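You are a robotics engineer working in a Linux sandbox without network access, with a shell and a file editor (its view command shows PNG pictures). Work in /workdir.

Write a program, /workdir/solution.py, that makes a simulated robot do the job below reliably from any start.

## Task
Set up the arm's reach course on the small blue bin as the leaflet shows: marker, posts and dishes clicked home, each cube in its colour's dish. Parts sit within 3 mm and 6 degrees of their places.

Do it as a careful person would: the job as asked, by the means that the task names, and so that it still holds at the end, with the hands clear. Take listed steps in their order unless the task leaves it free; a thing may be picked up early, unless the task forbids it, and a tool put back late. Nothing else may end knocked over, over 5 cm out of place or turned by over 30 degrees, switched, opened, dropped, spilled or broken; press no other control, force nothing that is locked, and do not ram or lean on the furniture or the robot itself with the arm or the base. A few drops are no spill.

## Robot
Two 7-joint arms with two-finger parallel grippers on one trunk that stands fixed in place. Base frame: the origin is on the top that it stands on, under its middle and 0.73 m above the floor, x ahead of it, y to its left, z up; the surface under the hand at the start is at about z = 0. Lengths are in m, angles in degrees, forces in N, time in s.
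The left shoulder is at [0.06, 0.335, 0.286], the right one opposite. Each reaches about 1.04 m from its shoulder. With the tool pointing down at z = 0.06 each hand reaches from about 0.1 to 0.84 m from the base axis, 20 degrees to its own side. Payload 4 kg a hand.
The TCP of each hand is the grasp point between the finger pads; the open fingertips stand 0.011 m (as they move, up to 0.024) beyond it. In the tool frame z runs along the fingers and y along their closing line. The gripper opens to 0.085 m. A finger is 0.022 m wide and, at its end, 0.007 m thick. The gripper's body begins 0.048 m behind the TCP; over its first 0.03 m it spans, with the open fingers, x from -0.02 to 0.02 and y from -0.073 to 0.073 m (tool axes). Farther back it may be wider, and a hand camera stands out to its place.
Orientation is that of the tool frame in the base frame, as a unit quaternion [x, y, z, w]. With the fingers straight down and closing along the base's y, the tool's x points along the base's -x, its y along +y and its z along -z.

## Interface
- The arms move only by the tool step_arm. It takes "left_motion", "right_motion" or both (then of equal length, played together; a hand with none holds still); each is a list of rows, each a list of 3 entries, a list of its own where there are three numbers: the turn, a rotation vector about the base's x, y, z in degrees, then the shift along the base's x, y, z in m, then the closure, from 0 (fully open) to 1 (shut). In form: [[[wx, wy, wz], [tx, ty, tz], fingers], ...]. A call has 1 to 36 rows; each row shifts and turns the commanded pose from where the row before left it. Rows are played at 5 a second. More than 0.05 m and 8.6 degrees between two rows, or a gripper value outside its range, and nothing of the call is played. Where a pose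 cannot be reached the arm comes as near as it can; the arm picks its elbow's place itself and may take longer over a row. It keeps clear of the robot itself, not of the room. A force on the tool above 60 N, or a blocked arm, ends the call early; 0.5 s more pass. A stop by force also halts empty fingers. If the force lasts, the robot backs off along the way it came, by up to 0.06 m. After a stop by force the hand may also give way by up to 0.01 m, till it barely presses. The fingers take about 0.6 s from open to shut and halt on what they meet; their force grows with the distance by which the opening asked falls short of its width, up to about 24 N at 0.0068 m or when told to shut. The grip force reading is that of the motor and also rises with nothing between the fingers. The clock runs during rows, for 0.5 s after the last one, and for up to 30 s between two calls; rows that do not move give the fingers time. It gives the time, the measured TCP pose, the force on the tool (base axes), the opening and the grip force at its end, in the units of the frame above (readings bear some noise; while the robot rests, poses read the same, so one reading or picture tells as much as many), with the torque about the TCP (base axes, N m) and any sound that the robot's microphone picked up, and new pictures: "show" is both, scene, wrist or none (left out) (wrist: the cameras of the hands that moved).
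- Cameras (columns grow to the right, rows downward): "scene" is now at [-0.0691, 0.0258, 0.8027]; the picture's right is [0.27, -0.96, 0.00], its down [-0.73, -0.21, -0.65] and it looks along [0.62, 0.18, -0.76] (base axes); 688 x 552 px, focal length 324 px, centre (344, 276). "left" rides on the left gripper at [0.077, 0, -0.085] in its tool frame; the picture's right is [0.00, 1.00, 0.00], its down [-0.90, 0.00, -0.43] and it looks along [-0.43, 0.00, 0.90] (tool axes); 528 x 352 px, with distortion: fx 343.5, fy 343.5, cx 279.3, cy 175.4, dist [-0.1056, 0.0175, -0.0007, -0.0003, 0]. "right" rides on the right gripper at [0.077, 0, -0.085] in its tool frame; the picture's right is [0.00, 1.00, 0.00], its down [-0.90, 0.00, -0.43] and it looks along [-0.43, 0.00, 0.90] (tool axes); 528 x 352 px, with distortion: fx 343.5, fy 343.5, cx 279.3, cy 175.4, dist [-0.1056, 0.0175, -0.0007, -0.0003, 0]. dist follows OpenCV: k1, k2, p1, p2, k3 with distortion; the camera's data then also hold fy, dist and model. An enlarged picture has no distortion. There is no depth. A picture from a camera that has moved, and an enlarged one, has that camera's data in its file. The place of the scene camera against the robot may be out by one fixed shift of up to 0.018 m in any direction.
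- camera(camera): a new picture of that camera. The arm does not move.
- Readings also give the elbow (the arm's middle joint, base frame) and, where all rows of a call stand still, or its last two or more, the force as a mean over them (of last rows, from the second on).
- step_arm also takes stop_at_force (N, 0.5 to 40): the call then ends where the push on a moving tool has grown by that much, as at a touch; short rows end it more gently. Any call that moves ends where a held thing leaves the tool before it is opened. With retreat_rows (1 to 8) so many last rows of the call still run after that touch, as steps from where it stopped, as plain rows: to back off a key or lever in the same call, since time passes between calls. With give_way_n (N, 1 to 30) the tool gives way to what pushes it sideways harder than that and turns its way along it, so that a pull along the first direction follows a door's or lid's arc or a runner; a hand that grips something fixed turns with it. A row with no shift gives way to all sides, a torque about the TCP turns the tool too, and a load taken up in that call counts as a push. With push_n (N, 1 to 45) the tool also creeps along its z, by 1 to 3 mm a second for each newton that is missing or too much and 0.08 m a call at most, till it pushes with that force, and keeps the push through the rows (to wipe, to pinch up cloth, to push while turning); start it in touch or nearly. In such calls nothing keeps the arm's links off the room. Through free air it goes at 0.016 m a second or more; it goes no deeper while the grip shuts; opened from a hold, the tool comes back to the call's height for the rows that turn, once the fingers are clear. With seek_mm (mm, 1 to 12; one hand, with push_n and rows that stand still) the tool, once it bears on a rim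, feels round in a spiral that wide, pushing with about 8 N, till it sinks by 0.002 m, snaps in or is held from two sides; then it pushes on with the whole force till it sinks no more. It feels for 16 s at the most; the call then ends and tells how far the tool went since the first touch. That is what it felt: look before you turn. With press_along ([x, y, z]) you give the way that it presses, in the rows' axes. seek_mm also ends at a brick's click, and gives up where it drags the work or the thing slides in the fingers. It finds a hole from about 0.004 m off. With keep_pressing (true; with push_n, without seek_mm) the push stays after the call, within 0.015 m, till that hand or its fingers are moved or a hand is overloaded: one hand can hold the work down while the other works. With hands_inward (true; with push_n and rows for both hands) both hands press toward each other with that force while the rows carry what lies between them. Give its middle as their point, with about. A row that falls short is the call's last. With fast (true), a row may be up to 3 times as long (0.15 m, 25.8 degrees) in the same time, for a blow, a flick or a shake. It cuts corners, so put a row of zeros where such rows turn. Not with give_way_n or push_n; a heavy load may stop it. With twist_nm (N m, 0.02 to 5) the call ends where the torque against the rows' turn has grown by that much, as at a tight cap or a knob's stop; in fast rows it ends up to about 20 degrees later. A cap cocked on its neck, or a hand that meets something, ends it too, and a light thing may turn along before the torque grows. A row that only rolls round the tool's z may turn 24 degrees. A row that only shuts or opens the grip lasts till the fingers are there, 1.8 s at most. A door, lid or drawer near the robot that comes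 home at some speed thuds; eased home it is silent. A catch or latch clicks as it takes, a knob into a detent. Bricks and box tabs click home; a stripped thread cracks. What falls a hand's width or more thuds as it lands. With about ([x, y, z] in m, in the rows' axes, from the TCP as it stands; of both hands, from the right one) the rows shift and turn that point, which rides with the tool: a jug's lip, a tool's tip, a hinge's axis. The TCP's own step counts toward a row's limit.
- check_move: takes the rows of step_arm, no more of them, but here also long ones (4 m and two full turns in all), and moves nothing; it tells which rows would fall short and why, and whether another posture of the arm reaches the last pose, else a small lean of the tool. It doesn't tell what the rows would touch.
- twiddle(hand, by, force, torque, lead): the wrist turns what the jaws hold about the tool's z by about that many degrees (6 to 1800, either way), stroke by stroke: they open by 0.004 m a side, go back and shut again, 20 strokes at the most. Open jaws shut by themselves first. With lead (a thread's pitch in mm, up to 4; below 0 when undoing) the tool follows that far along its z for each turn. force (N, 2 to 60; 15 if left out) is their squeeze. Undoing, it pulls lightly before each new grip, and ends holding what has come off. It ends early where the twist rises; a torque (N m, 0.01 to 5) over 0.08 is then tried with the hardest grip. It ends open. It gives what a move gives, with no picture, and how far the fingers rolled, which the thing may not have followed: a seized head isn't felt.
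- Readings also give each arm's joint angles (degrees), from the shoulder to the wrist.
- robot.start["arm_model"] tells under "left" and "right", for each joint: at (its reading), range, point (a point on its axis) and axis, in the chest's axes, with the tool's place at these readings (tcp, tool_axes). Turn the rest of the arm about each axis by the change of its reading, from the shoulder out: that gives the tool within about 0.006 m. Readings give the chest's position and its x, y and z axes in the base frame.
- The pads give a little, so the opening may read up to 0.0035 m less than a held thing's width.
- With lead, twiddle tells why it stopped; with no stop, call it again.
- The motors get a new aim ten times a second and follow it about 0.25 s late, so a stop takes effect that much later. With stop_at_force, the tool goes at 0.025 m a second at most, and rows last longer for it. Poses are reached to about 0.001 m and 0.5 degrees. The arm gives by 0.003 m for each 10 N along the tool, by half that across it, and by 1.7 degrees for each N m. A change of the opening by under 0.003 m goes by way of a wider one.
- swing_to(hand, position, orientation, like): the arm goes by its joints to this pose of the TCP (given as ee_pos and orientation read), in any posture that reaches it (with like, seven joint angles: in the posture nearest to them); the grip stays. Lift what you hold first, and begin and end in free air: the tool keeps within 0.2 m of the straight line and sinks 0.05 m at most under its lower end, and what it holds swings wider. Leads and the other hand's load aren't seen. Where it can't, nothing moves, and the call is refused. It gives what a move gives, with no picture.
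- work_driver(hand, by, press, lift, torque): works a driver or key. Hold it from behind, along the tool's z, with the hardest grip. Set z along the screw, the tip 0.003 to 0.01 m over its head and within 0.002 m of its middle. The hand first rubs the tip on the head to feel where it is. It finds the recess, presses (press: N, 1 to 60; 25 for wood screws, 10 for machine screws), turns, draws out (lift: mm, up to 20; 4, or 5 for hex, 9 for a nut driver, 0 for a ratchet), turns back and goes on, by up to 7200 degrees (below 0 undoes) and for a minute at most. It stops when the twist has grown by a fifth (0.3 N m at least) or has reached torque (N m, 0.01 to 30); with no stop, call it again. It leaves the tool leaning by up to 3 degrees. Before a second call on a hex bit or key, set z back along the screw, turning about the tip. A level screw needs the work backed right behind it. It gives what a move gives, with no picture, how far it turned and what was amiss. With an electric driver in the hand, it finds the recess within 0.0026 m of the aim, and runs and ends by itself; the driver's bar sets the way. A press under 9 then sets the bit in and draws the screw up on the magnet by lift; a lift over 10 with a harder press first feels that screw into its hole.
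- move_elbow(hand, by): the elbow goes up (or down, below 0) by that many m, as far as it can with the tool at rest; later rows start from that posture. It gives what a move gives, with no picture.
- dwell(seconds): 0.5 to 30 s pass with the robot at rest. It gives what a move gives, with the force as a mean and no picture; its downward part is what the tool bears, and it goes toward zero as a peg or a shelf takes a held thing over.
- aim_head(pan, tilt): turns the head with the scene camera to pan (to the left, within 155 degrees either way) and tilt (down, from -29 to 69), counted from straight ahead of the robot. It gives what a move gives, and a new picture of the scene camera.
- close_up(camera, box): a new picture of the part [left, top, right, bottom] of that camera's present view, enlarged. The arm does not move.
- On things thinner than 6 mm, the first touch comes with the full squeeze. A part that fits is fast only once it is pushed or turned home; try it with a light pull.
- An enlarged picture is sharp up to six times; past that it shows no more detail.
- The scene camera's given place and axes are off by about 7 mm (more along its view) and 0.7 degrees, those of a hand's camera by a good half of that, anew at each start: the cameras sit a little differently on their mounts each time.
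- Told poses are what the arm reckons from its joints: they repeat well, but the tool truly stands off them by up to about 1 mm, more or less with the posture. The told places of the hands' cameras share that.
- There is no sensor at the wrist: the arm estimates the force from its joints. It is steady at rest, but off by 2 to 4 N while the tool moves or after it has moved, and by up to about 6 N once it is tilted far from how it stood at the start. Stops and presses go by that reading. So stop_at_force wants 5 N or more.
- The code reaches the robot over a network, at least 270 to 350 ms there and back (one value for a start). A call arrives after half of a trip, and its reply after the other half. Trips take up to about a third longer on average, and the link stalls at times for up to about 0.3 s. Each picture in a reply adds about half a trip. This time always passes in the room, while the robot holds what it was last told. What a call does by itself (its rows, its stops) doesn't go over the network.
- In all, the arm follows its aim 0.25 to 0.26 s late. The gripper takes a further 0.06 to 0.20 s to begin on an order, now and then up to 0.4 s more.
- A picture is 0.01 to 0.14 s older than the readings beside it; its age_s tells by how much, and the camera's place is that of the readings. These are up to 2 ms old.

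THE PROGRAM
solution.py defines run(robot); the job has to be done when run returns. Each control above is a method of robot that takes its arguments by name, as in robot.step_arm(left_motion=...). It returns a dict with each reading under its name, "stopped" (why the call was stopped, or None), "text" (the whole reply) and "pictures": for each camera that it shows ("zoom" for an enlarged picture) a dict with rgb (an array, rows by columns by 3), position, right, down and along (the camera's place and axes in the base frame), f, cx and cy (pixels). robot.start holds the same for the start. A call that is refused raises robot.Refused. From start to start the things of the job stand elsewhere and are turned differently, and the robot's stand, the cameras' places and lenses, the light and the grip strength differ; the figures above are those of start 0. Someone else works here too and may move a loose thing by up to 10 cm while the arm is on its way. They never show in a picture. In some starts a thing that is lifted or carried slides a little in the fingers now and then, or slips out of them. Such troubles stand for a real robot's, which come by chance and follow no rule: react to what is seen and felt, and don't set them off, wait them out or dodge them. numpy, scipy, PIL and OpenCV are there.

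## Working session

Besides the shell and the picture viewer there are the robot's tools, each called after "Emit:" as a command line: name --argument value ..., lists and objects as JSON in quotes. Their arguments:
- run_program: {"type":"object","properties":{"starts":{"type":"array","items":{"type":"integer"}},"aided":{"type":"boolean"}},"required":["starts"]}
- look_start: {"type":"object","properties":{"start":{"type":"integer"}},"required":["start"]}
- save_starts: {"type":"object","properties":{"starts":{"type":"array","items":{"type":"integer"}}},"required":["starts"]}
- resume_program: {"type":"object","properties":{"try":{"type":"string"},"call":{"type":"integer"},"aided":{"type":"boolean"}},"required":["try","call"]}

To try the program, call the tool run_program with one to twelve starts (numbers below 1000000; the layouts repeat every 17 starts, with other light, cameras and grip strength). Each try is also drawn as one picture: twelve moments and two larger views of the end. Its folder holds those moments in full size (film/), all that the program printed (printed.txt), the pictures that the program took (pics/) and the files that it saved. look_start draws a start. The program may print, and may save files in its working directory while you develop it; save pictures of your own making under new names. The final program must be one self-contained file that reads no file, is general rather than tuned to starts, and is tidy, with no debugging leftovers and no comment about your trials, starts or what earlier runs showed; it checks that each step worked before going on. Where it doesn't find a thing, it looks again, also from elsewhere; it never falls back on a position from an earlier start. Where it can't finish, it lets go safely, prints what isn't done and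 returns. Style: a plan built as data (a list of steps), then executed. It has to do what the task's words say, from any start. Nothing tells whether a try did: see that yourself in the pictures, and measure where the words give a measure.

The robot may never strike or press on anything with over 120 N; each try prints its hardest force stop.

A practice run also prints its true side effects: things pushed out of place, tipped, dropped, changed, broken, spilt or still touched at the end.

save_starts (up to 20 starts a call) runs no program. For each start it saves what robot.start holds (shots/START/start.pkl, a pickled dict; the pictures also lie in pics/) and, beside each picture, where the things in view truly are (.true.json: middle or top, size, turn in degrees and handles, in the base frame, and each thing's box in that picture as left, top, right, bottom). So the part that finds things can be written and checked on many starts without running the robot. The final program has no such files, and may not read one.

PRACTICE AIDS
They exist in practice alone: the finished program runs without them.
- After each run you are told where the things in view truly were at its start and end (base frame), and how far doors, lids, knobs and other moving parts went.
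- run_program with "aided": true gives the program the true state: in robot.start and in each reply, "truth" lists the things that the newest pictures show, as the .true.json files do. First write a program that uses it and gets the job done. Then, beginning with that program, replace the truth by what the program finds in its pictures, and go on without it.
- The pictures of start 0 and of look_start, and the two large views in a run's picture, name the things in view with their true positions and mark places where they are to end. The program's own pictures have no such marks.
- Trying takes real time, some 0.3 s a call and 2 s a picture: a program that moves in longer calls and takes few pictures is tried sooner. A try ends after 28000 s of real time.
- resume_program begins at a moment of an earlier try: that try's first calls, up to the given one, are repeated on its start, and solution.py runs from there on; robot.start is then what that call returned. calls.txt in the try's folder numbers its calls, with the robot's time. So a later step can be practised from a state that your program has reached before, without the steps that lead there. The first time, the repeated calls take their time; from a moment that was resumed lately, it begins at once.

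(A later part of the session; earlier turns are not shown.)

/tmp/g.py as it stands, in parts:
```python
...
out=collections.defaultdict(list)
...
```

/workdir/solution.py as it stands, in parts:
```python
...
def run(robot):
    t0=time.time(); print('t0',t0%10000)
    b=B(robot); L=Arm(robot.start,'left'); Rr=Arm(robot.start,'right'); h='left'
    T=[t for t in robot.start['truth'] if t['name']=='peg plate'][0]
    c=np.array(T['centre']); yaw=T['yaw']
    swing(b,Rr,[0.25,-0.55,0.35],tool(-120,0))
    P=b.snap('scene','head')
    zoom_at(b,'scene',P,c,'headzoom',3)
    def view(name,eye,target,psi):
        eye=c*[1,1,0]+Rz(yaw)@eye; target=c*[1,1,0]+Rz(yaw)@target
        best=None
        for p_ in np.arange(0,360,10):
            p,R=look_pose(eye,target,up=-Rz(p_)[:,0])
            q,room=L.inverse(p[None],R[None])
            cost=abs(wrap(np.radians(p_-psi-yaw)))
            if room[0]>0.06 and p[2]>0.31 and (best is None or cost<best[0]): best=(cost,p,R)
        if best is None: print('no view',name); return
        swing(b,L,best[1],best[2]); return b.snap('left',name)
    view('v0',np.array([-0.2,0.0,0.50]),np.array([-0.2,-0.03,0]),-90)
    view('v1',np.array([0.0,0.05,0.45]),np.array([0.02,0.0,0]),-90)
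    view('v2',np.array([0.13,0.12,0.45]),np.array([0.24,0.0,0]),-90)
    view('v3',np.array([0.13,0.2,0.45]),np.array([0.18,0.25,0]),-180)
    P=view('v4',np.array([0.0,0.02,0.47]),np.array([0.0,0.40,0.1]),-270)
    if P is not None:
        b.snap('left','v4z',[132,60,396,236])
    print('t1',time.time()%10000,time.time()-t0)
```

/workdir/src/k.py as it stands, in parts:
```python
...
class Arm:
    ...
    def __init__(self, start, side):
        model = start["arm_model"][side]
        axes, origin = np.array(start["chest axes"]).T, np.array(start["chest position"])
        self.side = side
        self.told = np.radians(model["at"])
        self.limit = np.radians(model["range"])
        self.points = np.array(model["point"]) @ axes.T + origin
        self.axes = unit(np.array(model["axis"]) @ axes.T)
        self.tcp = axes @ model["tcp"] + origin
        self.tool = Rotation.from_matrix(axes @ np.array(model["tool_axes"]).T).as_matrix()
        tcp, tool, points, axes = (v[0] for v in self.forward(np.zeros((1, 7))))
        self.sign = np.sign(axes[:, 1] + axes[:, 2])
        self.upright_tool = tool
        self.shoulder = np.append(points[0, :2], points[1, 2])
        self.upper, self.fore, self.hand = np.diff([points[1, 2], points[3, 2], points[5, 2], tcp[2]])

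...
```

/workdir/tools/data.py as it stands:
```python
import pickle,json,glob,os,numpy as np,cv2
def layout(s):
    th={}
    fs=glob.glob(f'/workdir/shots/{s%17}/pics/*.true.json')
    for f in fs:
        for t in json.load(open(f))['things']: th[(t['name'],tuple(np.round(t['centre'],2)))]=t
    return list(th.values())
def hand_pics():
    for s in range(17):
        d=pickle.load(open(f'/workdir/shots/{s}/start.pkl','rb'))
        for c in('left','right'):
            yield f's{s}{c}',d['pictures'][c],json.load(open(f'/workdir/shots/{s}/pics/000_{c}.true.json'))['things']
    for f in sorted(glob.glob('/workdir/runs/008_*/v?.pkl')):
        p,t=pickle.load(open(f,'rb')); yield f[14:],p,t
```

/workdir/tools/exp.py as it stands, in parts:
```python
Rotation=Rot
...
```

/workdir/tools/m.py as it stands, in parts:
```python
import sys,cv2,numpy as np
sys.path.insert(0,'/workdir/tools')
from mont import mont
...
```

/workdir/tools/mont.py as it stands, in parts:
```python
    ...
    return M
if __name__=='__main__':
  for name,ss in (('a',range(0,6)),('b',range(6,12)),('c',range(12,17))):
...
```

View /workdir/view/a.png

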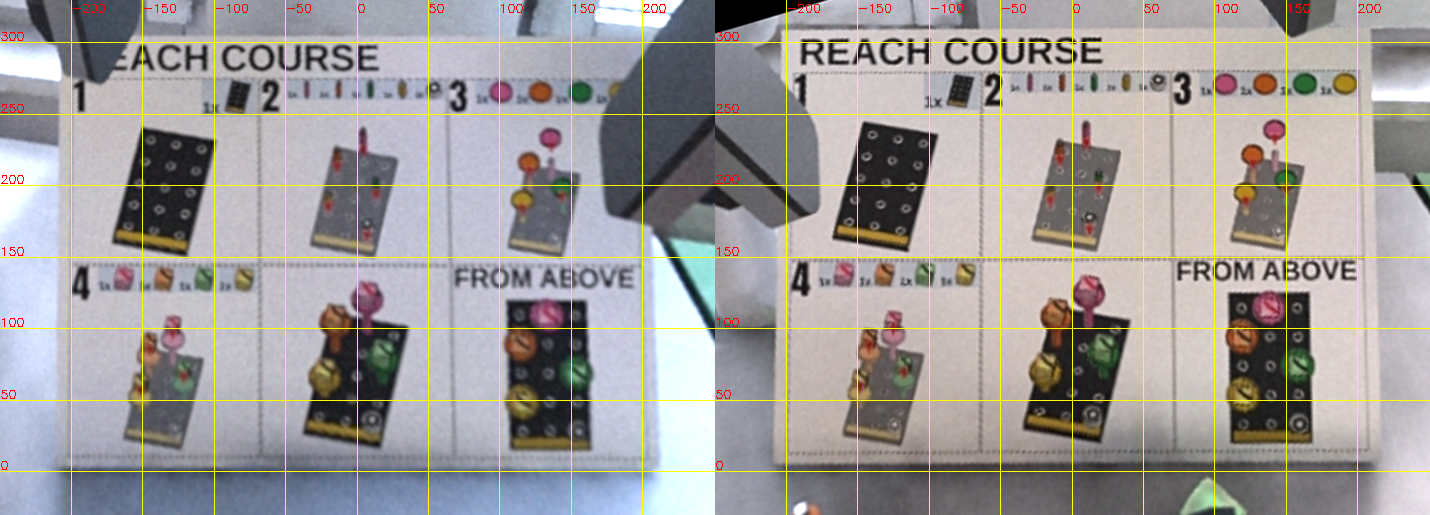

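```bash
cd /workdir; rm src/k.py; cat > src/10_head.py <<'E'
"""Sets up the reach course on the small blue bin.

The job is a list of steps (build_plan) that Job carries out. Every part is found by fitting its shape
to the hand camera's pictures, and is checked after the grip, over its place and after the release.
Poses are 4 x 4 matrices in the base frame; a part's own frame has its origin in the middle of its
lower end and z along its axis. Lengths are in m.
"""
import itertools
from collections import namedtuple

import cv2
import numpy as np
from scipy.optimize import least_squares
from scipy.sparse.csgraph import dijkstra
from scipy.spatial import Delaunay
from scipy.spatial.distance import cdist
from scipy.spatial.transform import Rotation

# The leaflet's course: (column, row) of each hole, counted from the plate's middle by a reader who has
# the yellow stripe nearest. Columns grow to the right, rows away from the stripe.
MARKER_HOLE = (1, -2)
POST_HOLES = {"yellow": (-1, -1), "green": (1, 0), "orange": (-1, 1), "pink": (0, 2)}

# The kit's measures.
PITCH = np.array([0.045, 0.046])
HOLES = np.array([[i * PITCH[0], j * PITCH[1], 0] for i in range(-1, 2) for j in range(-2, 3)])
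PLATE_TOP, RIM_TOP, LID_FLOOR, HOLDER_TOP = 0.133, 0.128, 0.117, 0.018
BIN_HALF, PLATE_HALF, STRIPE_ROW = (0.111, 0.180), (0.066, 0.121), -0.111
PEG, PIN, DISH_FLOOR, CUBE = 0.012, 0.008, 0.017, 0.031
POST_BODY = {"yellow": 0.030, "green": 0.044, "orange": 0.058, "pink": 0.072}
LEAFLET_HALF, LEAFLET_DEPTH, LEAFLET_TOP, LEAFLET_LEAN = 0.21, 0.195, 0.268, np.radians(27)

# Colours: hue and its tolerance (degrees), and the saturations at which a pixel begins to count,
# counts in full, and is too strong to count.
Colour = namedtuple("Colour", "hue tolerance faint full strong")
PLASTIC = {"yellow": Colour(50, 15, 0.25, 0.50, 2), "green": Colour(135, 32, 0.18, 0.38, 2),
           "orange": Colour(23, 14, 0.42, 0.60, 2), "pink": Colour(325, 30, 0.15, 0.32, 2)}
PAPER = {"yellow": Colour(55, 20, 0.10, 0.24, 0.68), "green": Colour(130, 40, 0.06, 0.15, 0.52),
         "orange": Colour(25, 16, 0.12, 0.26, 0.68), "pink": Colour(330, 32, 0.08, 0.20, 2)}
WOOD, BLUE, WHITE = Colour(30, 16, 0.12, 0.24, 0.58), Colour(203, 20, 0.35, 0.55, 2), None

# The hand, in the tool frame.
FULL_OPENING, FINGER_HALF = 0.0853, 0.011
CAMERA_PLACE = np.array([0.077, 0, -0.085])
CAMERA_AXES = np.array([[0, 1, 0], [-0.9025, 0, -0.4307], [-0.4307, 0, 0.9025]]).T
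TOOL_DOWN = np.diag([-1.0, 1.0, -1.0])
UP = np.array([0.0, 0.0, 1.0])


class Setback(Exception):
    """An attempt that did not work out and may be tried again."""


# ---------------------------------------------------------------- geometry

def unit(vector):
    vector = np.asarray(vector, float)
    return vector / np.maximum(np.linalg.norm(vector, axis=-1, keepdims=True), 1e-12)


def wrap(angle):
    return (angle + np.pi) % (2 * np.pi) - np.pi


def ramp(value, low, high):
    return np.clip((value - low) / (high - low), 0, 1)


def make_pose(rotation=np.eye(3), place=(0, 0, 0)):
    rotation, place = np.asarray(rotation, float), np.asarray(place, float)
    pose = np.zeros(np.broadcast_shapes(rotation.shape[:-2], place.shape[:-1]) + (4, 4))
    pose[..., :3, :3], pose[..., :3, 3], pose[..., 3, 3] = rotation, place, 1
    return pose


def turn(axis, angle):
    """Rotation matrices about 'x', 'y' or 'z' for angles (radians) of any shape."""
    angle = np.asarray(angle, float)
    vectors = angle.reshape(-1, 1) * np.eye(3)["xyz".index(axis)]
    return Rotation.from_rotvec(vectors).as_matrix().reshape(angle.shape + (3, 3))


def level_pose(x, y, z, yaw):
    return make_pose(turn("z", yaw), np.stack(np.broadcast_arrays(x, y, z), -1))


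def yaw_of(pose):
    return np.arctan2(pose[..., 1, 0], pose[..., 0, 0])


def tilt_of(pose):
    return np.degrees(np.arccos(np.clip(pose[..., 2, 2], -1, 1)))


def shifted(pose, by):
    return make_pose(pose[..., :3, :3], pose[..., :3, 3] + by)


def to_world(pose, points):
    """Points of a frame in the base frame; several poses give one set of points each."""
    place = pose[..., :3, 3] if pose.ndim == 2 else pose[..., None, :3, 3]
    return np.asarray(points) @ pose[..., :3, :3].swapaxes(-1, -2) + place


def to_local(pose, points):
    return (np.asarray(points) - pose[:3, 3]) @ pose[:3, :3]


class Round:
    """Cylinders (bottom, top, radius) on one axis. The second is the body, with rings drawn on its top."""

    def __init__(self, *cylinders, rings=()):
        self.cylinders, self.rings = cylinders, rings
        self.low, self.high, self.radius = cylinders[1]
        self.middle = np.array([0, 0, (self.low + self.high) / 2])
        self.height = cylinders[-1][1]
        self.spins = np.radians(np.arange(0, 360, 15))

    def distance(self, points):
        radial = np.hypot(points[..., 0], points[..., 1])
        return np.minimum.reduce([np.maximum(radial - radius, np.abs(points[..., 2] - (low + high) / 2)
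                                             - (high - low) / 2) for low, high, radius in self.cylinders])

    def edges(self, eye):
        """Points on the edges as seen from eye, the edges' directions, and which belong to the body."""
        found = []
        circles = [(z, radius, index == 1) for index, (low, high, radius) in enumerate(self.cylinders)
                   for z in (low, high) if index == 1 or z in (0, self.height)]
        for z, radius, body in circles + [(self.high, radius, True) for radius in self.rings]:
            for angle in np.linspace(0, 2 * np.pi, int(10 + 1300 * radius), endpoint=False):
                cos, sin = np.cos(angle), np.sin(angle)
                found.append((radius * cos, radius * sin, z, -sin, cos, 0, body))
        for index, (low, high, radius) in enumerate(self.cylinders):
            if np.hypot(*eye[:2]) > radius:
                half = np.arccos(radius / np.hypot(*eye[:2]))
                for angle in np.arctan2(eye[1], eye[0]) + np.array([-half, half]):
                    found += [(radius * np.cos(angle), radius * np.sin(angle), z, 0, 0, 1, index == 1)
                              for z in np.arange(low + 0.0015, high - 0.001, 0.0025)]
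        found = np.array(found)
        return found[:, :3], found[:, 3:6], found[:, 6] > 0


class Block:
    """A box that stands on its origin."""

    def __init__(self, half_x, half_y, height):
        self.half = np.array([half_x, half_y, height / 2])
        self.low, self.high, self.radius, self.height = 0.0, height, half_x, height
        self.middle = np.array([0, 0, height / 2])
        self.spins = np.radians(np.arange(0, 360, 90))

    def distance(self, points):
        x, y, z = (np.abs(points[..., k] - self.middle[k]) - self.half[k] for k in range(3))
        return np.maximum(np.maximum(x, y), z)

    def edges(self, eye):
        points, directions = [], []
        for axis in range(3):
            for signs in itertools.product((-1, 1), repeat=2):
                for along in np.linspace(-0.75, 0.75, int(5 + 120 * self.half[axis])):
                    points.append(np.insert(np.array(signs, float), axis, along) * self.half + self.middle)
                    directions.append(np.eye(3)[axis])
        return np.array(points), np.array(directions), np.ones(len(points), bool)


class Easel:
    """The leaflet on its stand: x along its lower edge, y from that edge to the back."""

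    @staticmethod
    def distance(points):
        x, y, z = np.moveaxis(points, -1, 0)
        face = z * np.sin(LEAFLET_LEAN) - y * np.cos(LEAFLET_LEAN)
        return np.maximum.reduce([face, np.abs(x) - LEAFLET_HALF, y - LEAFLET_DEPTH, z - LEAFLET_TOP])

    @staticmethod
    def on_sheet(spots):
        across, up = np.moveaxis(np.asarray(spots, float), -1, 0)
        return np.stack([across, up * np.sin(LEAFLET_LEAN), up * np.cos(LEAFLET_LEAN)], -1)


class Part:
    """A thing on the table. A part of the course also knows what carries it, and where."""

    def __init__(self, name, kind, shape, colour, base=None, seat=(0, 0, 0)):
        self.name, self.kind, self.shape, self.colour = name, kind, shape, colour
        self.base, self.seat = base, np.array(seat, float)
        self.pose = None
        self.score = 0.0
        self.home = False
        self.disturbed = False

    @property
    def middle(self):
        return to_world(self.pose, self.shape.middle)

    @property
    def pegged(self):
        return self.kind in ("marker", "post")


def build_kit():
    """The course's parts by name, in the order of the leaflet's steps, the low ones first."""
    peg = (0, PEG, 0.005)
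    marker = Round(peg, (PEG, 0.030, 0.016), rings=(0.0112, 0.0051))
    dish = Round((0, 0.014, 0.011), (0.014, 0.024, 0.0265), rings=(0.0235,))
    cube = Block(CUBE / 2, CUBE / 2, CUBE)
    posts, dishes, cubes = [], [], []
    for colour, hole in POST_HOLES.items():
        top = PEG + POST_BODY[colour]
        post = Round(peg, (PEG, top, 0.0075), (top, top + PIN, 0.004))
        posts.append(Part(f"{colour} post", "post", post, PLASTIC[colour], None, (*PITCH * hole, -PEG)))
        dishes.append(Part(f"{colour} dish", "dish", dish, PLASTIC[colour], posts[-1], (0, 0, top)))
        cubes.append(Part(f"{colour} cube", "cube", cube, PAPER[colour], dishes[-1], (0, 0, DISH_FLOOR)))
    first = Part("start marker", "marker", marker, WHITE, None, (*PITCH * MARKER_HOLE, -PEG))
    return {part.name: part for part in [first] + posts + dishes + cubes}


# Margin is the least gap that the hand keeps; the fingertips may come that near a floor without cost.
Obstacle = namedtuple("Obstacle", "shape pose margin floor")


class World:
    """What is known of the room."""

    def __init__(self, parts):
        self.parts = parts
        self.plate = None
        self.leaflet = None
        self.holder = Part("post holder", "holder", Block(0.024, 0.140, HOLDER_TOP), WOOD)
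        self.table_spots = []

    def move_plate(self, pose):
        """Takes a new pose of the plate; what sits on it goes along."""
        for part in self.parts.values():
            if part.home:
                part.pose = pose @ np.linalg.inv(self.plate) @ part.pose
        self.plate = pose

    def goal(self, part):
        base = self.plate if part.base is None else part.base.pose
        return make_pose(self.plate[:3, :3], to_world(base, part.seat))

    def obstacles(self, without=None):
        found = [Obstacle(Block(0.09, 0.05, 0.30), make_pose(place=(-0.02, 0, 0)), 0.010, False),
                 Obstacle(Block(0.04, 0.04, 0.90), make_pose(place=(-0.06, 0, 0)), 0.015, False)]
        if self.leaflet is not None:
            found.append(Obstacle(Easel, self.leaflet, 0.010, False))
        if self.plate is not None:
            foot = shifted(self.plate, -UP * self.plate[2, 3])
            found.append(Obstacle(Block(*PLATE_HALF, PLATE_TOP), foot, 0.001, True))
            found.append(Obstacle(Block(*BIN_HALF, LID_FLOOR), foot, 0.001, True))
            for axis, sign in itertools.product(range(2), (-1, 1)):
                half, place = list(BIN_HALF), np.zeros(3)
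                half[axis], place[axis] = 0.009, sign * (BIN_HALF[axis] - 0.009)
                found.append(Obstacle(Block(*half, RIM_TOP), foot @ make_pose(place=place), 0.003, False))
        for part in [self.holder, *self.parts.values()]:
            if part.pose is not None and part is not without:
                carries = part is self.holder or (without is not None and part is without.base and part.home)
                found.append(Obstacle(part.shape, part.pose, 0.001 if carries else 0.003, carries))
        return found

    def floor(self, points):
        """The height of what lies under the points."""
        points = np.asarray(points, float)
        height = np.zeros(points.shape[:-1])
        tiers = [(self.holder.pose, self.holder.shape.half[:2], HOLDER_TOP),
                 (self.plate, BIN_HALF, LID_FLOOR), (self.plate, PLATE_HALF, PLATE_TOP)]
        for pose, half, top in tiers:
            if pose is not None:
                height = np.where((np.abs(to_local(pose, points)[..., :2]) < half).all(-1), top, height)
        return height


def gap(obstacles, points):
    return np.minimum.reduce([item.shape.distance(to_local(item.pose, points)) for item in obstacles])


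def hidden(obstacles, points, eye, depth=0.001):
    """Whether an obstacle stands between each of the points and the eye."""
    steps = np.concatenate([np.arange(0.0005, 0.03, 0.004), np.arange(0.03, 0.35, 0.012)])
    steps = np.minimum(steps, np.linalg.norm(eye - points, axis=-1)[..., None])
    lines = points[..., None, :] + steps[..., None] * unit(eye - points)[..., None, :]
    return (gap(obstacles, lines) < -depth).any(-1)

E
cat > src/20_see.py <<'E'

# ---------------------------------------------------------------- seeing

def sample(image, pixels):
    """The image's values at pixel places of any shape."""
    flat = np.float32(pixels).reshape(-1, 2)
    padded = np.resize(flat, (-(-len(flat) // 1024), 1024, 2))
    values = cv2.remap(image, padded, None, cv2.INTER_LINEAR, borderMode=cv2.BORDER_REPLICATE)
    return values.reshape((-1,) + image.shape[2:])[:len(flat)].reshape(pixels.shape[:-1] + image.shape[2:])


def blur(image, sigma):
    """Gaussian blur; a wide one is done at a smaller size."""
    if sigma < 8:
        return cv2.GaussianBlur(image, (0, 0), sigma)
    small = cv2.resize(image, None, fx=3 / sigma, fy=3 / sigma, interpolation=cv2.INTER_AREA)
    return cv2.resize(cv2.GaussianBlur(small, (0, 0), 3), image.shape[1::-1], interpolation=cv2.INTER_LINEAR)


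def peaks(image, apart, least, most):
    """The (column, row) of the highest local maxima, the highest first."""
    size = int(apart) * 2 + 1
    rows, columns = np.nonzero((image >= cv2.dilate(image, np.ones((size, size)))) & (image > least))
    found = []
    for k in np.argsort(-image[rows, columns])[:50 * most]:
        if all(np.hypot(columns[k] - column, rows[k] - row) > apart for column, row in found):
            found.append((columns[k], rows[k]))
    return np.array(found[:most], int).reshape(-1, 2)


def grey_balance(rgb):
    """The colour cast, from the nearly grey pixels."""
    pixels = rgb[::3, ::3].reshape(-1, 3) + 4.0
    top = pixels.max(1)
    grey = pixels[(pixels.min(1) > 0.72 * top) & (top > 55) & (top < 245)]
    return np.median(grey / grey.mean(1, keepdims=True), 0) if len(grey) > 200 else np.ones(3)


class View:
    """A picture and its camera. Mount is the camera's true offset (shift, turn) from its told pose."""

    def __init__(self, picture, mount=np.zeros(6), cast=None):
        self.cast = grey_balance(picture["rgb"]) if cast is None else cast
        self.rgb = np.float32((picture["rgb"] + 4.0) / self.cast)
        self.size = np.array(self.rgb.shape[1::-1])
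        self.focal = picture["f"]
        self.centre = np.array([picture["cx"], picture["cy"]])
        self.lens = np.array(picture.get("dist", np.zeros(5)), float)
        self.told = make_pose(np.stack([picture[k] for k in ("right", "down", "along")], 1), picture["position"])
        self.hsv = cv2.cvtColor(blur(self.rgb, 0.7), cv2.COLOR_RGB2HSV)
        self.set_mount(mount)

    def set_mount(self, mount):
        self.camera = self.told @ make_pose(Rotation.from_rotvec(mount[3:]).as_matrix(), mount[:3])
        self.eye = self.camera[:3, 3]

    def project(self, points):
        x, y, depth = np.moveaxis(to_local(self.camera, points), -1, 0)
        depth = np.maximum(depth, 1e-3)
        x, y = x / depth, y / depth
        k1, k2, p1, p2 = self.lens[:4]
        square = np.minimum(x * x + y * y, 2.5)
        radial = 1 + square * (k1 + k2 * square)
        return np.stack([x * radial + 2 * p1 * x * y + p2 * (square + 2 * x * x),
                         y * radial + 2 * p2 * x * y + p1 * (square + 2 * y * y)], -1) * self.focal + self.centre

    def on_level(self, pixels, height):
        """Where the pixels' rays meet a level plane."""
        flat = (np.reshape(pixels, (-1, 1, 2)) - self.centre) / self.focal
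        flat = cv2.undistortPoints(flat, np.eye(3), self.lens)[:, 0]
        rays = np.column_stack([flat, np.ones(len(flat))]) @ self.camera[:3, :3].T
        points = self.eye + rays * ((height - self.eye[2]) / np.minimum(rays[:, 2], -1e-3))[:, None]
        return points.reshape(np.shape(pixels)[:-1] + (3,))

    def shows(self, pixels, border=2):
        return ((pixels >= border) & (pixels <= self.size - 1 - border)).all(-1)

    def scale(self, point):
        """Pixels for each m at a point."""
        return self.focal / max(to_local(self.camera, point)[2], 0.05)

    def likeness(self, colour, scale):
        """How much each pixel looks like the colour, from 0 to 1. White is what outshines its surroundings."""
        hue, saturation, value = np.moveaxis(self.hsv, -1, 0)
        if colour is WHITE:
            light = np.log(value)
            return ramp(light - blur(light, 0.025 * scale), 0.02, 0.30) * ramp(saturation, 0.38, 0.25)
        off = (hue - colour.hue + 180) % 360 - 180
        return (ramp(np.abs(off), 1.5 * colour.tolerance, 0.6 * colour.tolerance) * ramp(value, 14, 26)
                * ramp(saturation, colour.faint, colour.full) * ramp(saturation, colour.strong + 0.1, colour.strong))


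def find_rings(view, around, half):
    """The middles of the plate's ringed holes within half (x, y) of a level pose, as pixels of the view."""
    step = max(0.0003, 0.6 / view.scale(around[:3, 3]))
    x, y = np.meshgrid(*(np.arange(-h, h, step) for h in half))
    pixels = view.project(to_world(around, np.stack([x, y, 0 * x], -1)))
    flat = sample(np.ascontiguousarray(view.rgb.min(2)), pixels)
    reach = int(0.0105 / step)
    radius = np.hypot(*np.mgrid[-reach:reach + 1, -reach:reach + 1]) * step
    ring = np.float32(ramp(radius, 0.0050, 0.0060) - 0.7 * ramp(radius, 0.0075, 0.0085))
    match = cv2.matchTemplate(flat, ring, cv2.TM_CCOEFF_NORMED)
    whole = cv2.erode(np.uint8(view.shows(pixels)), np.uint8(radius < 0.009))[reach:-reach, reach:-reach]
    found = []
    for column, row in peaks(match * whole, 0.015 / step, 0.68, 25):
        patch = match[max(row - 1, 0):row + 2, max(column - 1, 0):column + 2]
        if patch.shape == (3, 3):
            fine = [(line[0] - line[2]) / min(2 * (line[0] - 2 * line[1] + line[2]), -1e-9)
                    for line in (patch[1], patch[:, 1])]
            found.append([*((np.array([column, row]) + np.clip(fine, -1, 1) + reach) * step - half), 0])
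    return view.project(to_world(around, np.reshape(found, (-1, 3))))


def find_plate(view, near):
    """The plate's pose from its holes and its stripe, or None."""
    pixels = find_rings(view, level_pose(*near[:2], PLATE_TOP, 0), np.array([0.24, 0.24]))
    if len(pixels) < 7:
        return None
    rings = view.on_level(pixels, PLATE_TOP)
    yellow = view.likeness(PLASTIC["yellow"], 1)
    stripe = np.array([[x, STRIPE_ROW, 0] for x in np.linspace(-0.05, 0.05, 9)])
    best, best_score = None, 0
    for ring, hole in itertools.product(rings[:8], HOLES):
        rotations = turn("z", np.radians(np.arange(0, 360, 2)))
        poses = make_pose(rotations, ring - rotations @ hole)
        misses = np.linalg.norm(to_world(poses, HOLES)[:, :, None] - rings, axis=-1).min(2)
        holes = ramp(misses, 0.012, 0.002).sum(1)
        striped = sample(yellow, view.project(to_world(poses, stripe))).mean(1)
        scores = np.where((holes > 6) & (striped > 0.25), holes + 3 * striped, 0)
        if scores.max() > best_score:
            best, best_score = poses[scores.argmax()], scores.max()
    return best


def match_holes(view, plate):
    """The holes (plate frame) that the view shows and their pixels, given the plate's pose within 2 cm."""
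    pixels = find_rings(view, plate, np.array([0.080, 0.127]))
    if not len(pixels):
        return HOLES[:0], pixels
    rings = to_local(plate, view.on_level(pixels, plate[2, 3]))
    holes = HOLES[cdist(rings, HOLES).argmin(1)]
    offsets = rings - holes
    agree = np.linalg.norm(offsets - np.median(offsets, 0), axis=1) < 0.006
    return holes[agree], pixels[agree]


def adjust(sightings, plate, mount=None):
    """Fits the plate's pose to (view, holes, pixels) sightings; with a mount given, that as well."""
    def misfit(values):
        pose = level_pose(*values[:4])
        errors = [[(values[2] - PLATE_TOP) / 0.001, (values[3] - yaw_of(plate)) / 0.05]]
        if mount is not None:
            errors.append(values[4:] / np.repeat([0.01, 0.02], 3))
        for view, holes, pixels in sightings:
            if mount is not None:
                view.set_mount(values[4:])
            errors.append((view.project(to_world(pose, holes)) - pixels).ravel() / 0.4)
        return np.concatenate(errors)

    start = np.concatenate([plate[:3, 3], [yaw_of(plate)], [] if mount is None else mount])
    values = least_squares(misfit, start, loss="soft_l1", x_scale=0.001).x
    return level_pose(*values[:4]), values[4:], 0.4 * np.median(np.abs(misfit(values)))


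def find_leaflet(view):
    """The leaflet's pose and a score, from its three black drawings of the plate."""
    drawings = [(-0.133, 0.194, -0.21), (0.001, 0.062, -0.21), (0.136, 0.067, 0.0)]
    inner = [(x, y, 0) for x in (-0.018, 0, 0.018) for y in (-0.024, -0.008, 0.012, 0.032)]
    outer = [(x, y, 0) for x in (-0.041, 0.041) for y in (-0.034, -0.012, 0.010, 0.034)]
    dark, bright = (Easel.on_sheet([to_world(level_pose(x, y, 0, lean), spots)[:, :2] for x, y, lean in drawings])
                    for spots in (inner, outer))
    light = np.log(view.rgb.mean(2))
    smooth = blur(light, 1.5)

    def score(values):
        poses = level_pose(values[:, 0], values[:, 1], 0, values[:, 2])
        total = 0
        for inside, outside in zip(dark, bright):
            pixels = view.project(to_world(poses, np.concatenate([inside, outside])))
            shade = sample(smooth, pixels)
            low, high = shade[:, :len(inside)], shade[:, len(inside):]
            contrast = high.mean(1) - low.mean(1) - high.std(1) - 0.5 * low.std(1)
            total = total + np.clip(contrast, 0, 0.9) * view.shows(pixels).all(1)
        return total * (((view.eye - poses[:, :3, 3]) * poses[:, :3, 1]).sum(1) < 0)

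    size = 0.022 * view.focal / 0.5
    yaws = np.radians(np.arange(0, 360, 4))
    guesses = [np.zeros((1, 3))]
    for pixel in peaks(blur(light, 2 * size) - blur(light, 0.6 * size), size, 0.08, 25):
        for middle in dark.mean(1):
            places = view.on_level(pixel, middle[2]) - turn("z", yaws) @ middle
            guesses.append(np.column_stack([places[:, :2], yaws]))
    guesses = np.concatenate(guesses)
    random = np.random.default_rng(0)
    for spread in (0.012, 0.008, 0.005, 0.003, 0.002):
        kept = guesses[np.argsort(-score(guesses))[:25]]
        guesses = np.concatenate([kept] + [kept + random.normal(0, spread, kept.shape) * (1, 1, 6) for _ in range(60)])
    scores = score(guesses)
    x, y, yaw = guesses[scores.argmax()]
    return level_pose(x, y, 0, yaw), scores.max()


Sighting = namedtuple("Sighting", "pose score")
Outline = namedtuple("Outline", "points normals rim")


class Fitter:
    """Fits a part's shape to a view: by its colour's outline first, then by the edges."""

    # Brightness and two colour differences, the latter weighted up since shadows have none.
    CHANNELS = np.float32([[0.33, 0.34, 0.33], [1.2, -1.2, 0], [0.6, 0.6, -1.2]])

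    def __init__(self, view, part, near, obstacles=()):
        self.view, self.part, self.obstacles = view, part, obstacles
        self.scale = view.scale(near)
        self.like = np.float32(view.likeness(part.colour, self.scale))
        self.channels = blur(view.rgb @ self.CHANNELS.T, 0.7)
        self.random = np.random.default_rng(0)

    def outline(self, pose):
        """The visible edge points, their normals in the picture, and which lie on the body's rim."""
        shape, view = self.part.shape, self.view
        eye = to_local(pose, view.eye)
        points, directions, body = shape.edges(eye)
        pixels = view.project(to_world(pose, points))
        along = unit(view.project(to_world(pose, points + 1e-4 * directions)) - pixels)
        normals = along[:, ::-1] * (1, -1)
        normals *= np.where(((pixels - pixels[body].mean(0)) * normals).sum(1) < 0, -1, 1)[:, None]
        beyond = (normals @ pixels[body].T).max(1) - (normals * pixels).sum(1)
        seen = ~hidden([Obstacle(shape, np.eye(4), 0, False)], points, eye, 0.0001) & view.shows(pixels)
        return Outline(points[seen], normals[seen], (body & (beyond < 0.0004 * self.scale))[seen])

    def uncovered(self, pose):
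        outline = self.outline(pose)
        if not self.obstacles or not len(outline.points):
            return outline
        clear = ~hidden(self.obstacles, to_world(pose, outline.points), self.view.eye, 0.0015)
        return Outline(*(values[clear] for values in outline))

    def contrast(self, pixels, normals, step):
        ahead, behind = (sample(self.channels, pixels + sign * step * normals) for sign in (1, -1))
        return np.linalg.norm(ahead - behind, axis=-1) / (ahead[..., 0] + behind[..., 0] + 30) * 2

    def colour_step(self, pixels, outline, step):
        """The mean likeness just inside the body's rim, and just outside it."""
        pixels, normals = pixels[..., outline.rim, :], outline.normals[outline.rim]
        inward = min(step, 0.6 * self.part.shape.radius * self.scale)
        return [sample(self.like, pixels + np.multiply.outer(np.array([0.4, 1.0]) * far, normals).reshape(
            (2,) + (1,) * (pixels.ndim - 2) + normals.shape)).mean((0, -1)) for far in (-inward, step)]

    def fit(self, start, spread, axes=np.eye(3), pivot=None, give_up=0.2):
        """The best pose near start. Spread is how far it may be off: shifts (m), then turns (degrees)."""
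        pivot = self.part.shape.middle if pivot is None else pivot
        spread = np.array(spread) * np.repeat([1, np.pi / 180], 3)
        basis = np.diag(spread)[spread > 0]

        def posed(values):
            change = np.atleast_2d(values) @ basis
            rotations = Rotation.from_rotvec(change[:, 3:] @ axes.T).as_matrix() @ start[:3, :3]
            return make_pose(rotations, to_world(start, pivot) + change[:, :3] @ axes.T - rotations @ pivot)

        values, scatter = np.zeros(len(basis)), np.eye(len(basis))
        for step, edge_weight in ((0.006, 0), (0.004, 0), (0.0025, 0.5), (0.0015, 1), (0.001, 1), (0.0006, 1)):
            outline = (self.outline if step > 0.003 else self.uncovered)(posed(values)[0])
            if outline.rim.sum() < 8:
                return Sighting(start, 0.0)
            trials = self.random.multivariate_normal(values, scatter, 70 * len(basis))
            pixels = self.view.project(to_world(posed(trials), outline.points))
            inside, outside = self.colour_step(pixels, outline, max(step, 0.0012) * self.scale + 1)
            scores = inside - outside
            if edge_weight:
                contrast = self.contrast(pixels, outline.normals, max(0.6 * step * self.scale, 1))
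                scores = scores + edge_weight * (contrast / (contrast + 0.15)).mean(1)
            if step == 0.004 and scores.max() < give_up:
                return Sighting(start, 0.0)
            best = trials[np.argsort(0.003 * (trials ** 2).sum(1) - scores)[:7 * len(basis)]]
            values, scatter = best.mean(0), 1.3 * np.cov(best.T) + 0.08 * scatter

        for reach in (0.0010, 0.0007, 0.0005):
            outline = self.uncovered(posed(values)[0])
            if outline.rim.sum() < 8:
                return Sighting(start, 0.0)
            pixels = self.view.project(to_world(posed(np.vstack([values, values + 1e-3 * np.eye(len(basis))])),
                                                outline.points))
            slopes = ((pixels[1:] - pixels[0]) * outline.normals).sum(-1).T / 1e-3
            offsets, strength = self.nearest_edges(pixels[0], outline.normals, reach * self.scale + 1.5)
            noise = 0.0002 * self.scale + 0.3
            change = np.zeros(len(basis))
            for _ in range(5):
                weights = strength / (1 + ((offsets - slopes @ change) / noise) ** 2) / (2 * noise ** 2)
                change = np.linalg.solve(slopes.T * weights @ slopes + np.eye(len(basis)),
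                                         slopes.T * weights @ offsets - values)
            values = values + change
        tolerance = (0.0009 if self.part.kind in ("cube", "holder") else 0.0004) * self.scale + 0.6
        support = np.mean(strength * (np.abs(offsets - slopes @ change) < tolerance))
        inside, outside = self.colour_step(pixels[0], outline, 0.002 * self.scale + 1.5)
        colour = np.clip(inside - 0.6 * outside, 0, 1)
        share = len(outline.points) / max(len(self.outline(posed(values)[0]).points), 1)
        whole = self.view.shows(self.view.project(to_world(posed(values)[0], self.part.shape.edges(UP)[0]))).mean()
        return Sighting(posed(values)[0], support * np.sqrt(colour) * ramp(share * whole, 0.2, 0.7))

    def nearest_edges(self, pixels, normals, reach):
        """For each pixel the offset of the clearest edge along its normal, and how clear that is (0 to 1)."""
        steps = np.linspace(-reach, reach, 21)
        probes = pixels[:, None] + steps[:, None] * normals[:, None]
        ahead, behind = (sample(self.channels, probes + sign * normals[:, None]) for sign in (1, -1))
        profile = np.linalg.norm(ahead - behind, axis=-1)
        before, middle, after = profile[:, :-2], profile[:, 1:-1], profile[:, 2:]
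        crest = np.sqrt(middle) * (middle >= before) * (middle >= after) * (1 - 0.5 * (steps[1:-1] / reach) ** 2)
        pick = np.arange(len(pixels)), crest.argmax(1)
        fine = (before - after)[pick] / np.minimum(2 * (before - 2 * middle + after)[pick], -1e-6)
        contrast = 2 * middle[pick] / ((ahead + behind)[:, 1:-1, 0][pick] + 30)
        offsets = steps[1:-1][pick[1]] + np.clip(fine, -0.5, 0.5) * (steps[1] - steps[0])
        return offsets, ramp(contrast, 0.03, 0.10) * (crest[pick] > 0)


def resting_poses(part, odd):
    """How a part may rest: (orientation, height of its middle over the floor). Odd ones are not upright."""
    shape = part.shape
    if part.kind == "holder":
        return [] if odd else [(turn("z", yaw), shape.middle[2]) for yaw in np.radians(np.arange(0, 180, 15))]
    if part.kind == "cube":
        return [] if odd else [(turn("z", yaw), shape.middle[2]) for yaw in np.radians([0, 30, 60])]
    if not odd:
        return [(np.eye(3), shape.middle[2])]
    tilt = np.radians(40 if part.kind == "dish" else 90)
    ways = [turn("z", yaw) @ turn("y", tilt) for yaw in np.radians(np.arange(0, 360, 45))]
    ways += [] if part.kind == "post" else [turn("y", np.pi)]
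    return [(way, middle_height(shape, way)) for way in ways]


def middle_height(shape, rotation):
    """How high a shape's middle is when it touches the floor in this orientation."""
    return -((shape.edges(UP)[0] - shape.middle) @ rotation[2]).min()


def spot(view, world, part, most=3, obstacles=None):
    """The best sighting of a loose part anywhere in a view."""
    shape = part.shape
    obstacles = world.obstacles(without=part) if obstacles is None else obstacles
    fitter = Fitter(view, part, view.on_level(view.size / 2, 0.03), obstacles)
    size = min(shape.radius, 0.02) * fitter.scale
    blobs = blur(fitter.like, 0.6 * size) - 0.7 * blur(fitter.like, 2.0 * size)
    starts = {False: [], True: []}
    for pixel in peaks(blobs, 1.5 * size, 0.12, 14):
        here = {False: [], True: []}
        for odd, floor in itertools.product(here, (0, HOLDER_TOP, LID_FLOOR, PLATE_TOP)):
            sunk = PEG * (part.pegged and not odd and floor in (HOLDER_TOP, PLATE_TOP))
            for rotation, height in resting_poses(part, odd):
                middle = view.on_level(pixel, floor + height - sunk)
                if world.floor(middle) == floor or (part is world.holder and floor == 0):
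                    here[odd].append(make_pose(rotation, middle - rotation @ shape.middle))
        for odd, poses in here.items():
            middles = np.reshape([to_world(pose, shape.middle) for pose in poses], (-1, 3))
            free = ~hidden(obstacles, middles, view.eye) & (np.linalg.norm(middles - world.plate[:3, 3], axis=1) < 0.6)
            if free.any():
                starts[odd].append(list(itertools.compress(poses, free)))
    best = Sighting(None, 0.0)
    for odd, groups in starts.items():
        for start in itertools.chain(*groups[:most]):
            along = 0.04 if part is world.holder else 0.005
            turns = 20 * (odd or isinstance(shape, Block)) if part is not world.holder else 8
            seen = fitter.fit(start, (0.005, along, 0, 0, 0, turns), axes=turn("z", yaw_of(start)))
            best = max(best, seen, key=lambda sighting: sighting.score)
        if best.score > 0.7:
            break
    return best

E
cat > tools/t_spot.py <<'E'
import sys,time; sys.path.insert(0,'/workdir/tools')
from data import *
exec(open('/workdir/src/10_head.py').read()+open('/workdir/src/20_see.py').read())
def truth_of(T,part):
    k=part.kind
    c=[t for t in T if t['name'].endswith(k)]
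    if k=='post': c=[t for t in c if abs(t['size'][2]-part.shape.height)<0.002]
    return c
if __name__=='__main__':
  for nm,p,T in hand_pics():
    if not any(a in nm for a in sys.argv[1:]): continue
    s=int(nm.split('start')[1].split('/')[0]) if 'start' in nm else int(nm[1:].replace('left','').replace('right',''))
    A=layout(s)+list(T)
    W=World(build_kit()); pl=[t for t in A if t['name']=='peg plate'][0]
    W.plate=level_pose(*pl['centre'][:2],PLATE_TOP,np.radians(pl['yaw']))
    v=View(p); t0=time.time()
    L,sc=find_leaflet(v); out='%s leaf %.2f'%(nm,sc)
    for t in A:
        if 'leaflet' in t['name']:
            W.leaflet=level_pose(*t['centre'][:2],0,np.radians(t['yaw']))@make_pose(place=(0,-0.0965,0))
    if sc>0.6 and W.leaflet is not None: out+=' e%s %.1f'%(np.round(1000*to_local(W.leaflet,L[:3,3])[:2]),np.degrees(wrap(yaw_of(L)-yaw_of(W.leaflet))))
    if W.leaflet is None and sc>1.2: W.leaflet=L
    out+=' rings %d'%len(match_holes(v,W.plate)[0])
    for part in [W.holder]+list(W.parts.values()):
        s_=spot(v,W,part)
        if s_.score>0.15:
            m=to_world(s_.pose,[0,0,part.shape.height/2]); c=truth_of(A,part)
            e=min([np.linalg.norm(m-t['centre']) for t in c]+[1])
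            out+=' | %s %.2f%s%s'%(''.join(w[:2] for w in part.name.split()),s_.score,' X%d'%(e*1000) if e>0.013 else '',' L' if tilt_of(s_.pose)>20 else '')
            if part is W.holder and s_.score>0.4: part.pose=s_.pose
    print(out,'(%.1fs)'%(time.time()-t0))
E
OMP_NUM_THREADS=1 python3 tools/t_spot.py start22 start20 start25 s14 s10
```

```text
s10left leaf 0.96 e[ 358. -214.] -122.8 rings 15 | poho 0.25 | stma 0.66 X369 L | yepo 0.49 X319 L | grpo 0.30 X412 | orpo 0.78 | pipo 0.38 | yedi 0.67 | grdi 0.63 | ordi 0.60 | pidi 0.55 | yecu 0.83 | grcu 0.76 | orcu 0.90 | picu 0.72 (7.2s)
s10right leaf 0.90 e[-161. -482.] -99.7 rings 1 | poho 0.67 | stma 0.72 L | yepo 0.66 | grpo 0.63 | orpo 0.70 | pipo 0.79 | ordi 0.20 X323 L | pidi 0.16 X369 L | yecu 0.23 X437 | grcu 0.18 X438 | orcu 0.31 X473 | picu 0.39 X412 (4.2s)
s14left leaf 1.39 rings 13 | poho 0.90 | stma 0.44 X416 L | yepo 0.69 L | grpo 0.59 | orpo 0.73 | pipo 0.69 | yedi 0.77 X250 L | grdi 0.33 L | ordi 0.60 | pidi 0.64 | yecu 0.26 X191 | grcu 0.46 X192 | orcu 0.82 | picu 0.51 X345 (7.2s)
s14right leaf 0.70 rings 6 | poho 0.73 | stma 0.78 L | yepo 0.77 L | grpo 0.73 | orpo 0.82 | pipo 0.83 | ordi 0.17 X234 L | pidi 0.19 X294 | yecu 0.23 X263 | grcu 0.27 X370 | orcu 0.39 X341 | picu 0.48 X333 (4.6s)
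008_start20/v0.pkl leaf 1.26 rings 13 | poho 0.65 X1000 | stma 0.50 X330 L | yepo 0.69 | orpo 0.71 | pipo 0.91 | pidi 0.19 X329 | yecu 0.24 X263 | grcu 0.40 | orcu 0.52 X302 | picu 0.32 X368 (3.1s)
008_start20/v1.pkl leaf 0.90 rings 15 | poho 0.49 X1000 | stma 0.36 X556 L | yepo 0.56 | grpo 0.47 X398 L | orpo 0.73 | pipo 0.81 | yedi 0.61 | grdi 0.21 L | ordi 0.68 | pidi 0.49 L | yecu 0.22 X305 | grcu 0.31 X204 | orcu 0.75 | picu 0.50 X380 (7.1s)
008_start20/v2.pkl leaf 0.90 rings 9 | stma 0.27 X867 L | yepo 0.43 X319 L | grpo 0.34 X383 | orpo 0.33 X379 | pipo 0.44 X378 | yedi 0.65 | grdi 0.67 | ordi 0.74 | pidi 0.69 | yecu 0.81 | grcu 0.52 X354 | orcu 0.64 | picu 0.68 (7.1s)
008_start20/v3.pkl leaf 0.90 e[  6. -16.] 8.6 rings 2 | stma 0.53 X572 L | yepo 0.33 X479 L | grpo 0.25 X428 | orpo 0.36 X357 | pipo 0.60 X387 | yedi 0.68 | ordi 0.67 | pidi 0.22 X105 L | yecu 0.47 | grcu 0.66 | orcu 0.58 | picu 0.81 (4.6s)
008_start20/v4.pkl leaf 1.71 rings 0 | stma 0.73 X575 L | yepo 0.38 X356 L | grpo 0.32 X569 | yedi 0.38 X327 L | grdi 0.15 X128 L | grcu 0.81 | picu 0.25 X29 (3.6s)
008_start22/v0.pkl leaf 0.90 e[-309. -340.] 143.0 rings 9 | poho 0.74 | stma 0.23 X298 L | yepo 0.71 | grpo 0.59 | orpo 0.76 | pipo 0.76 | yedi 0.17 X242 L | ordi 0.24 X326 L | yecu 0.20 X292 | grcu 0.28 X309 | orcu 0.32 X254 | picu 0.35 X275 (4.0s)
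008_start22/v1.pkl leaf 0.90 e[ -62. -438.] 149.2 rings 15 | poho 0.65 X1000 | stma 0.34 X466 L | yepo 0.52 | grpo 0.60 | orpo 0.78 | pipo 0.87 | yedi 0.69 | grdi 0.78 | ordi 0.43 | pidi 0.67 L | yecu 0.48 | grcu 0.22 X330 | orcu 0.88 | picu 0.68 (6.9s)
008_start22/v2.pkl leaf 0.90 e[ 444. -469.] -176.9 rings 8 | stma 0.36 X263 L | yepo 0.43 X777 L | grpo 0.43 X519 L | orpo 0.45 X316 | pipo 0.31 X355 | yedi 0.69 | grdi 0.75 | ordi 0.79 | pidi 0.67 L | yecu 0.90 | grcu 0.44 X338 | orcu 0.81 | picu 0.64 (6.9s)
008_start22/v3.pkl leaf 0.90 e[  9. -11.] 10.9 rings 1 | stma 0.59 X454 L | yepo 0.33 X398 | grpo 0.30 X315 | orpo 0.26 X328 | yedi 0.69 | grdi 0.71 | ordi 0.79 | yecu 0.62 | grcu 0.89 | orcu 0.86 (4.0s)
008_start22/v4.pkl leaf 2.70 e[-5. 16.] -4.4 rings 0 | poho 0.43 | grpo 0.33 X311 | orpo 0.79 | pipo 0.79 | ordi 0.16 X331 L | pidi 0.22 X369 L | grcu 0.89 | orcu 0.43 X214 | picu 0.49 X295 (3.2s)
008_start25/v0.pkl leaf 0.90 rings 9 | poho 0.88 | stma 0.38 X411 L | yepo 0.48 X359 L | grpo 0.65 | orpo 0.74 | pipo 0.83 | yedi 0.17 X203 L | yecu 0.21 X329 | grcu 0.30 X440 | orcu 0.44 X438 | picu 0.20 X442 (4.0s)
008_start25/v1.pkl leaf 0.90 rings 15 | poho 0.54 X110 | stma 0.36 X538 L | yepo 0.64 | grpo 0.23 X491 | orpo 0.41 X458 | pipo 0.88 | yedi 0.76 | ordi 0.67 | pidi 0.68 | yecu 0.85 | grcu 0.88 | orcu 0.85 | picu 0.47 (6.9s)
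008_start25/v2.pkl leaf 0.90 rings 7 | poho 0.28 X476 | stma 0.40 X284 L | yepo 0.44 X634 L | grpo 0.29 X422 | orpo 0.47 X475 | pipo 0.68 X421 | yedi 0.66 | grdi 0.63 | ordi 0.86 | pidi 0.64 | yecu 0.83 | grcu 0.80 | orcu 0.87 | picu 0.92 (8.1s)
008_start25/v3.pkl leaf 1.80 e[-4. 17.] -3.5 rings 1 | stma 0.71 X389 L | yepo 0.29 X399 L | grpo 0.23 X509 | orpo 0.34 X451 | pipo 0.54 X428 | yedi 0.69 L | ordi 0.73 | pidi 0.69 | yecu 0.57 | grcu 0.91 | orcu 0.80 | picu 0.83 (6.8s)
008_start25/v4.pkl leaf 2.70 rings 0 | stma 0.47 X308 L | grpo 0.19 X708 L (2.7s)
```

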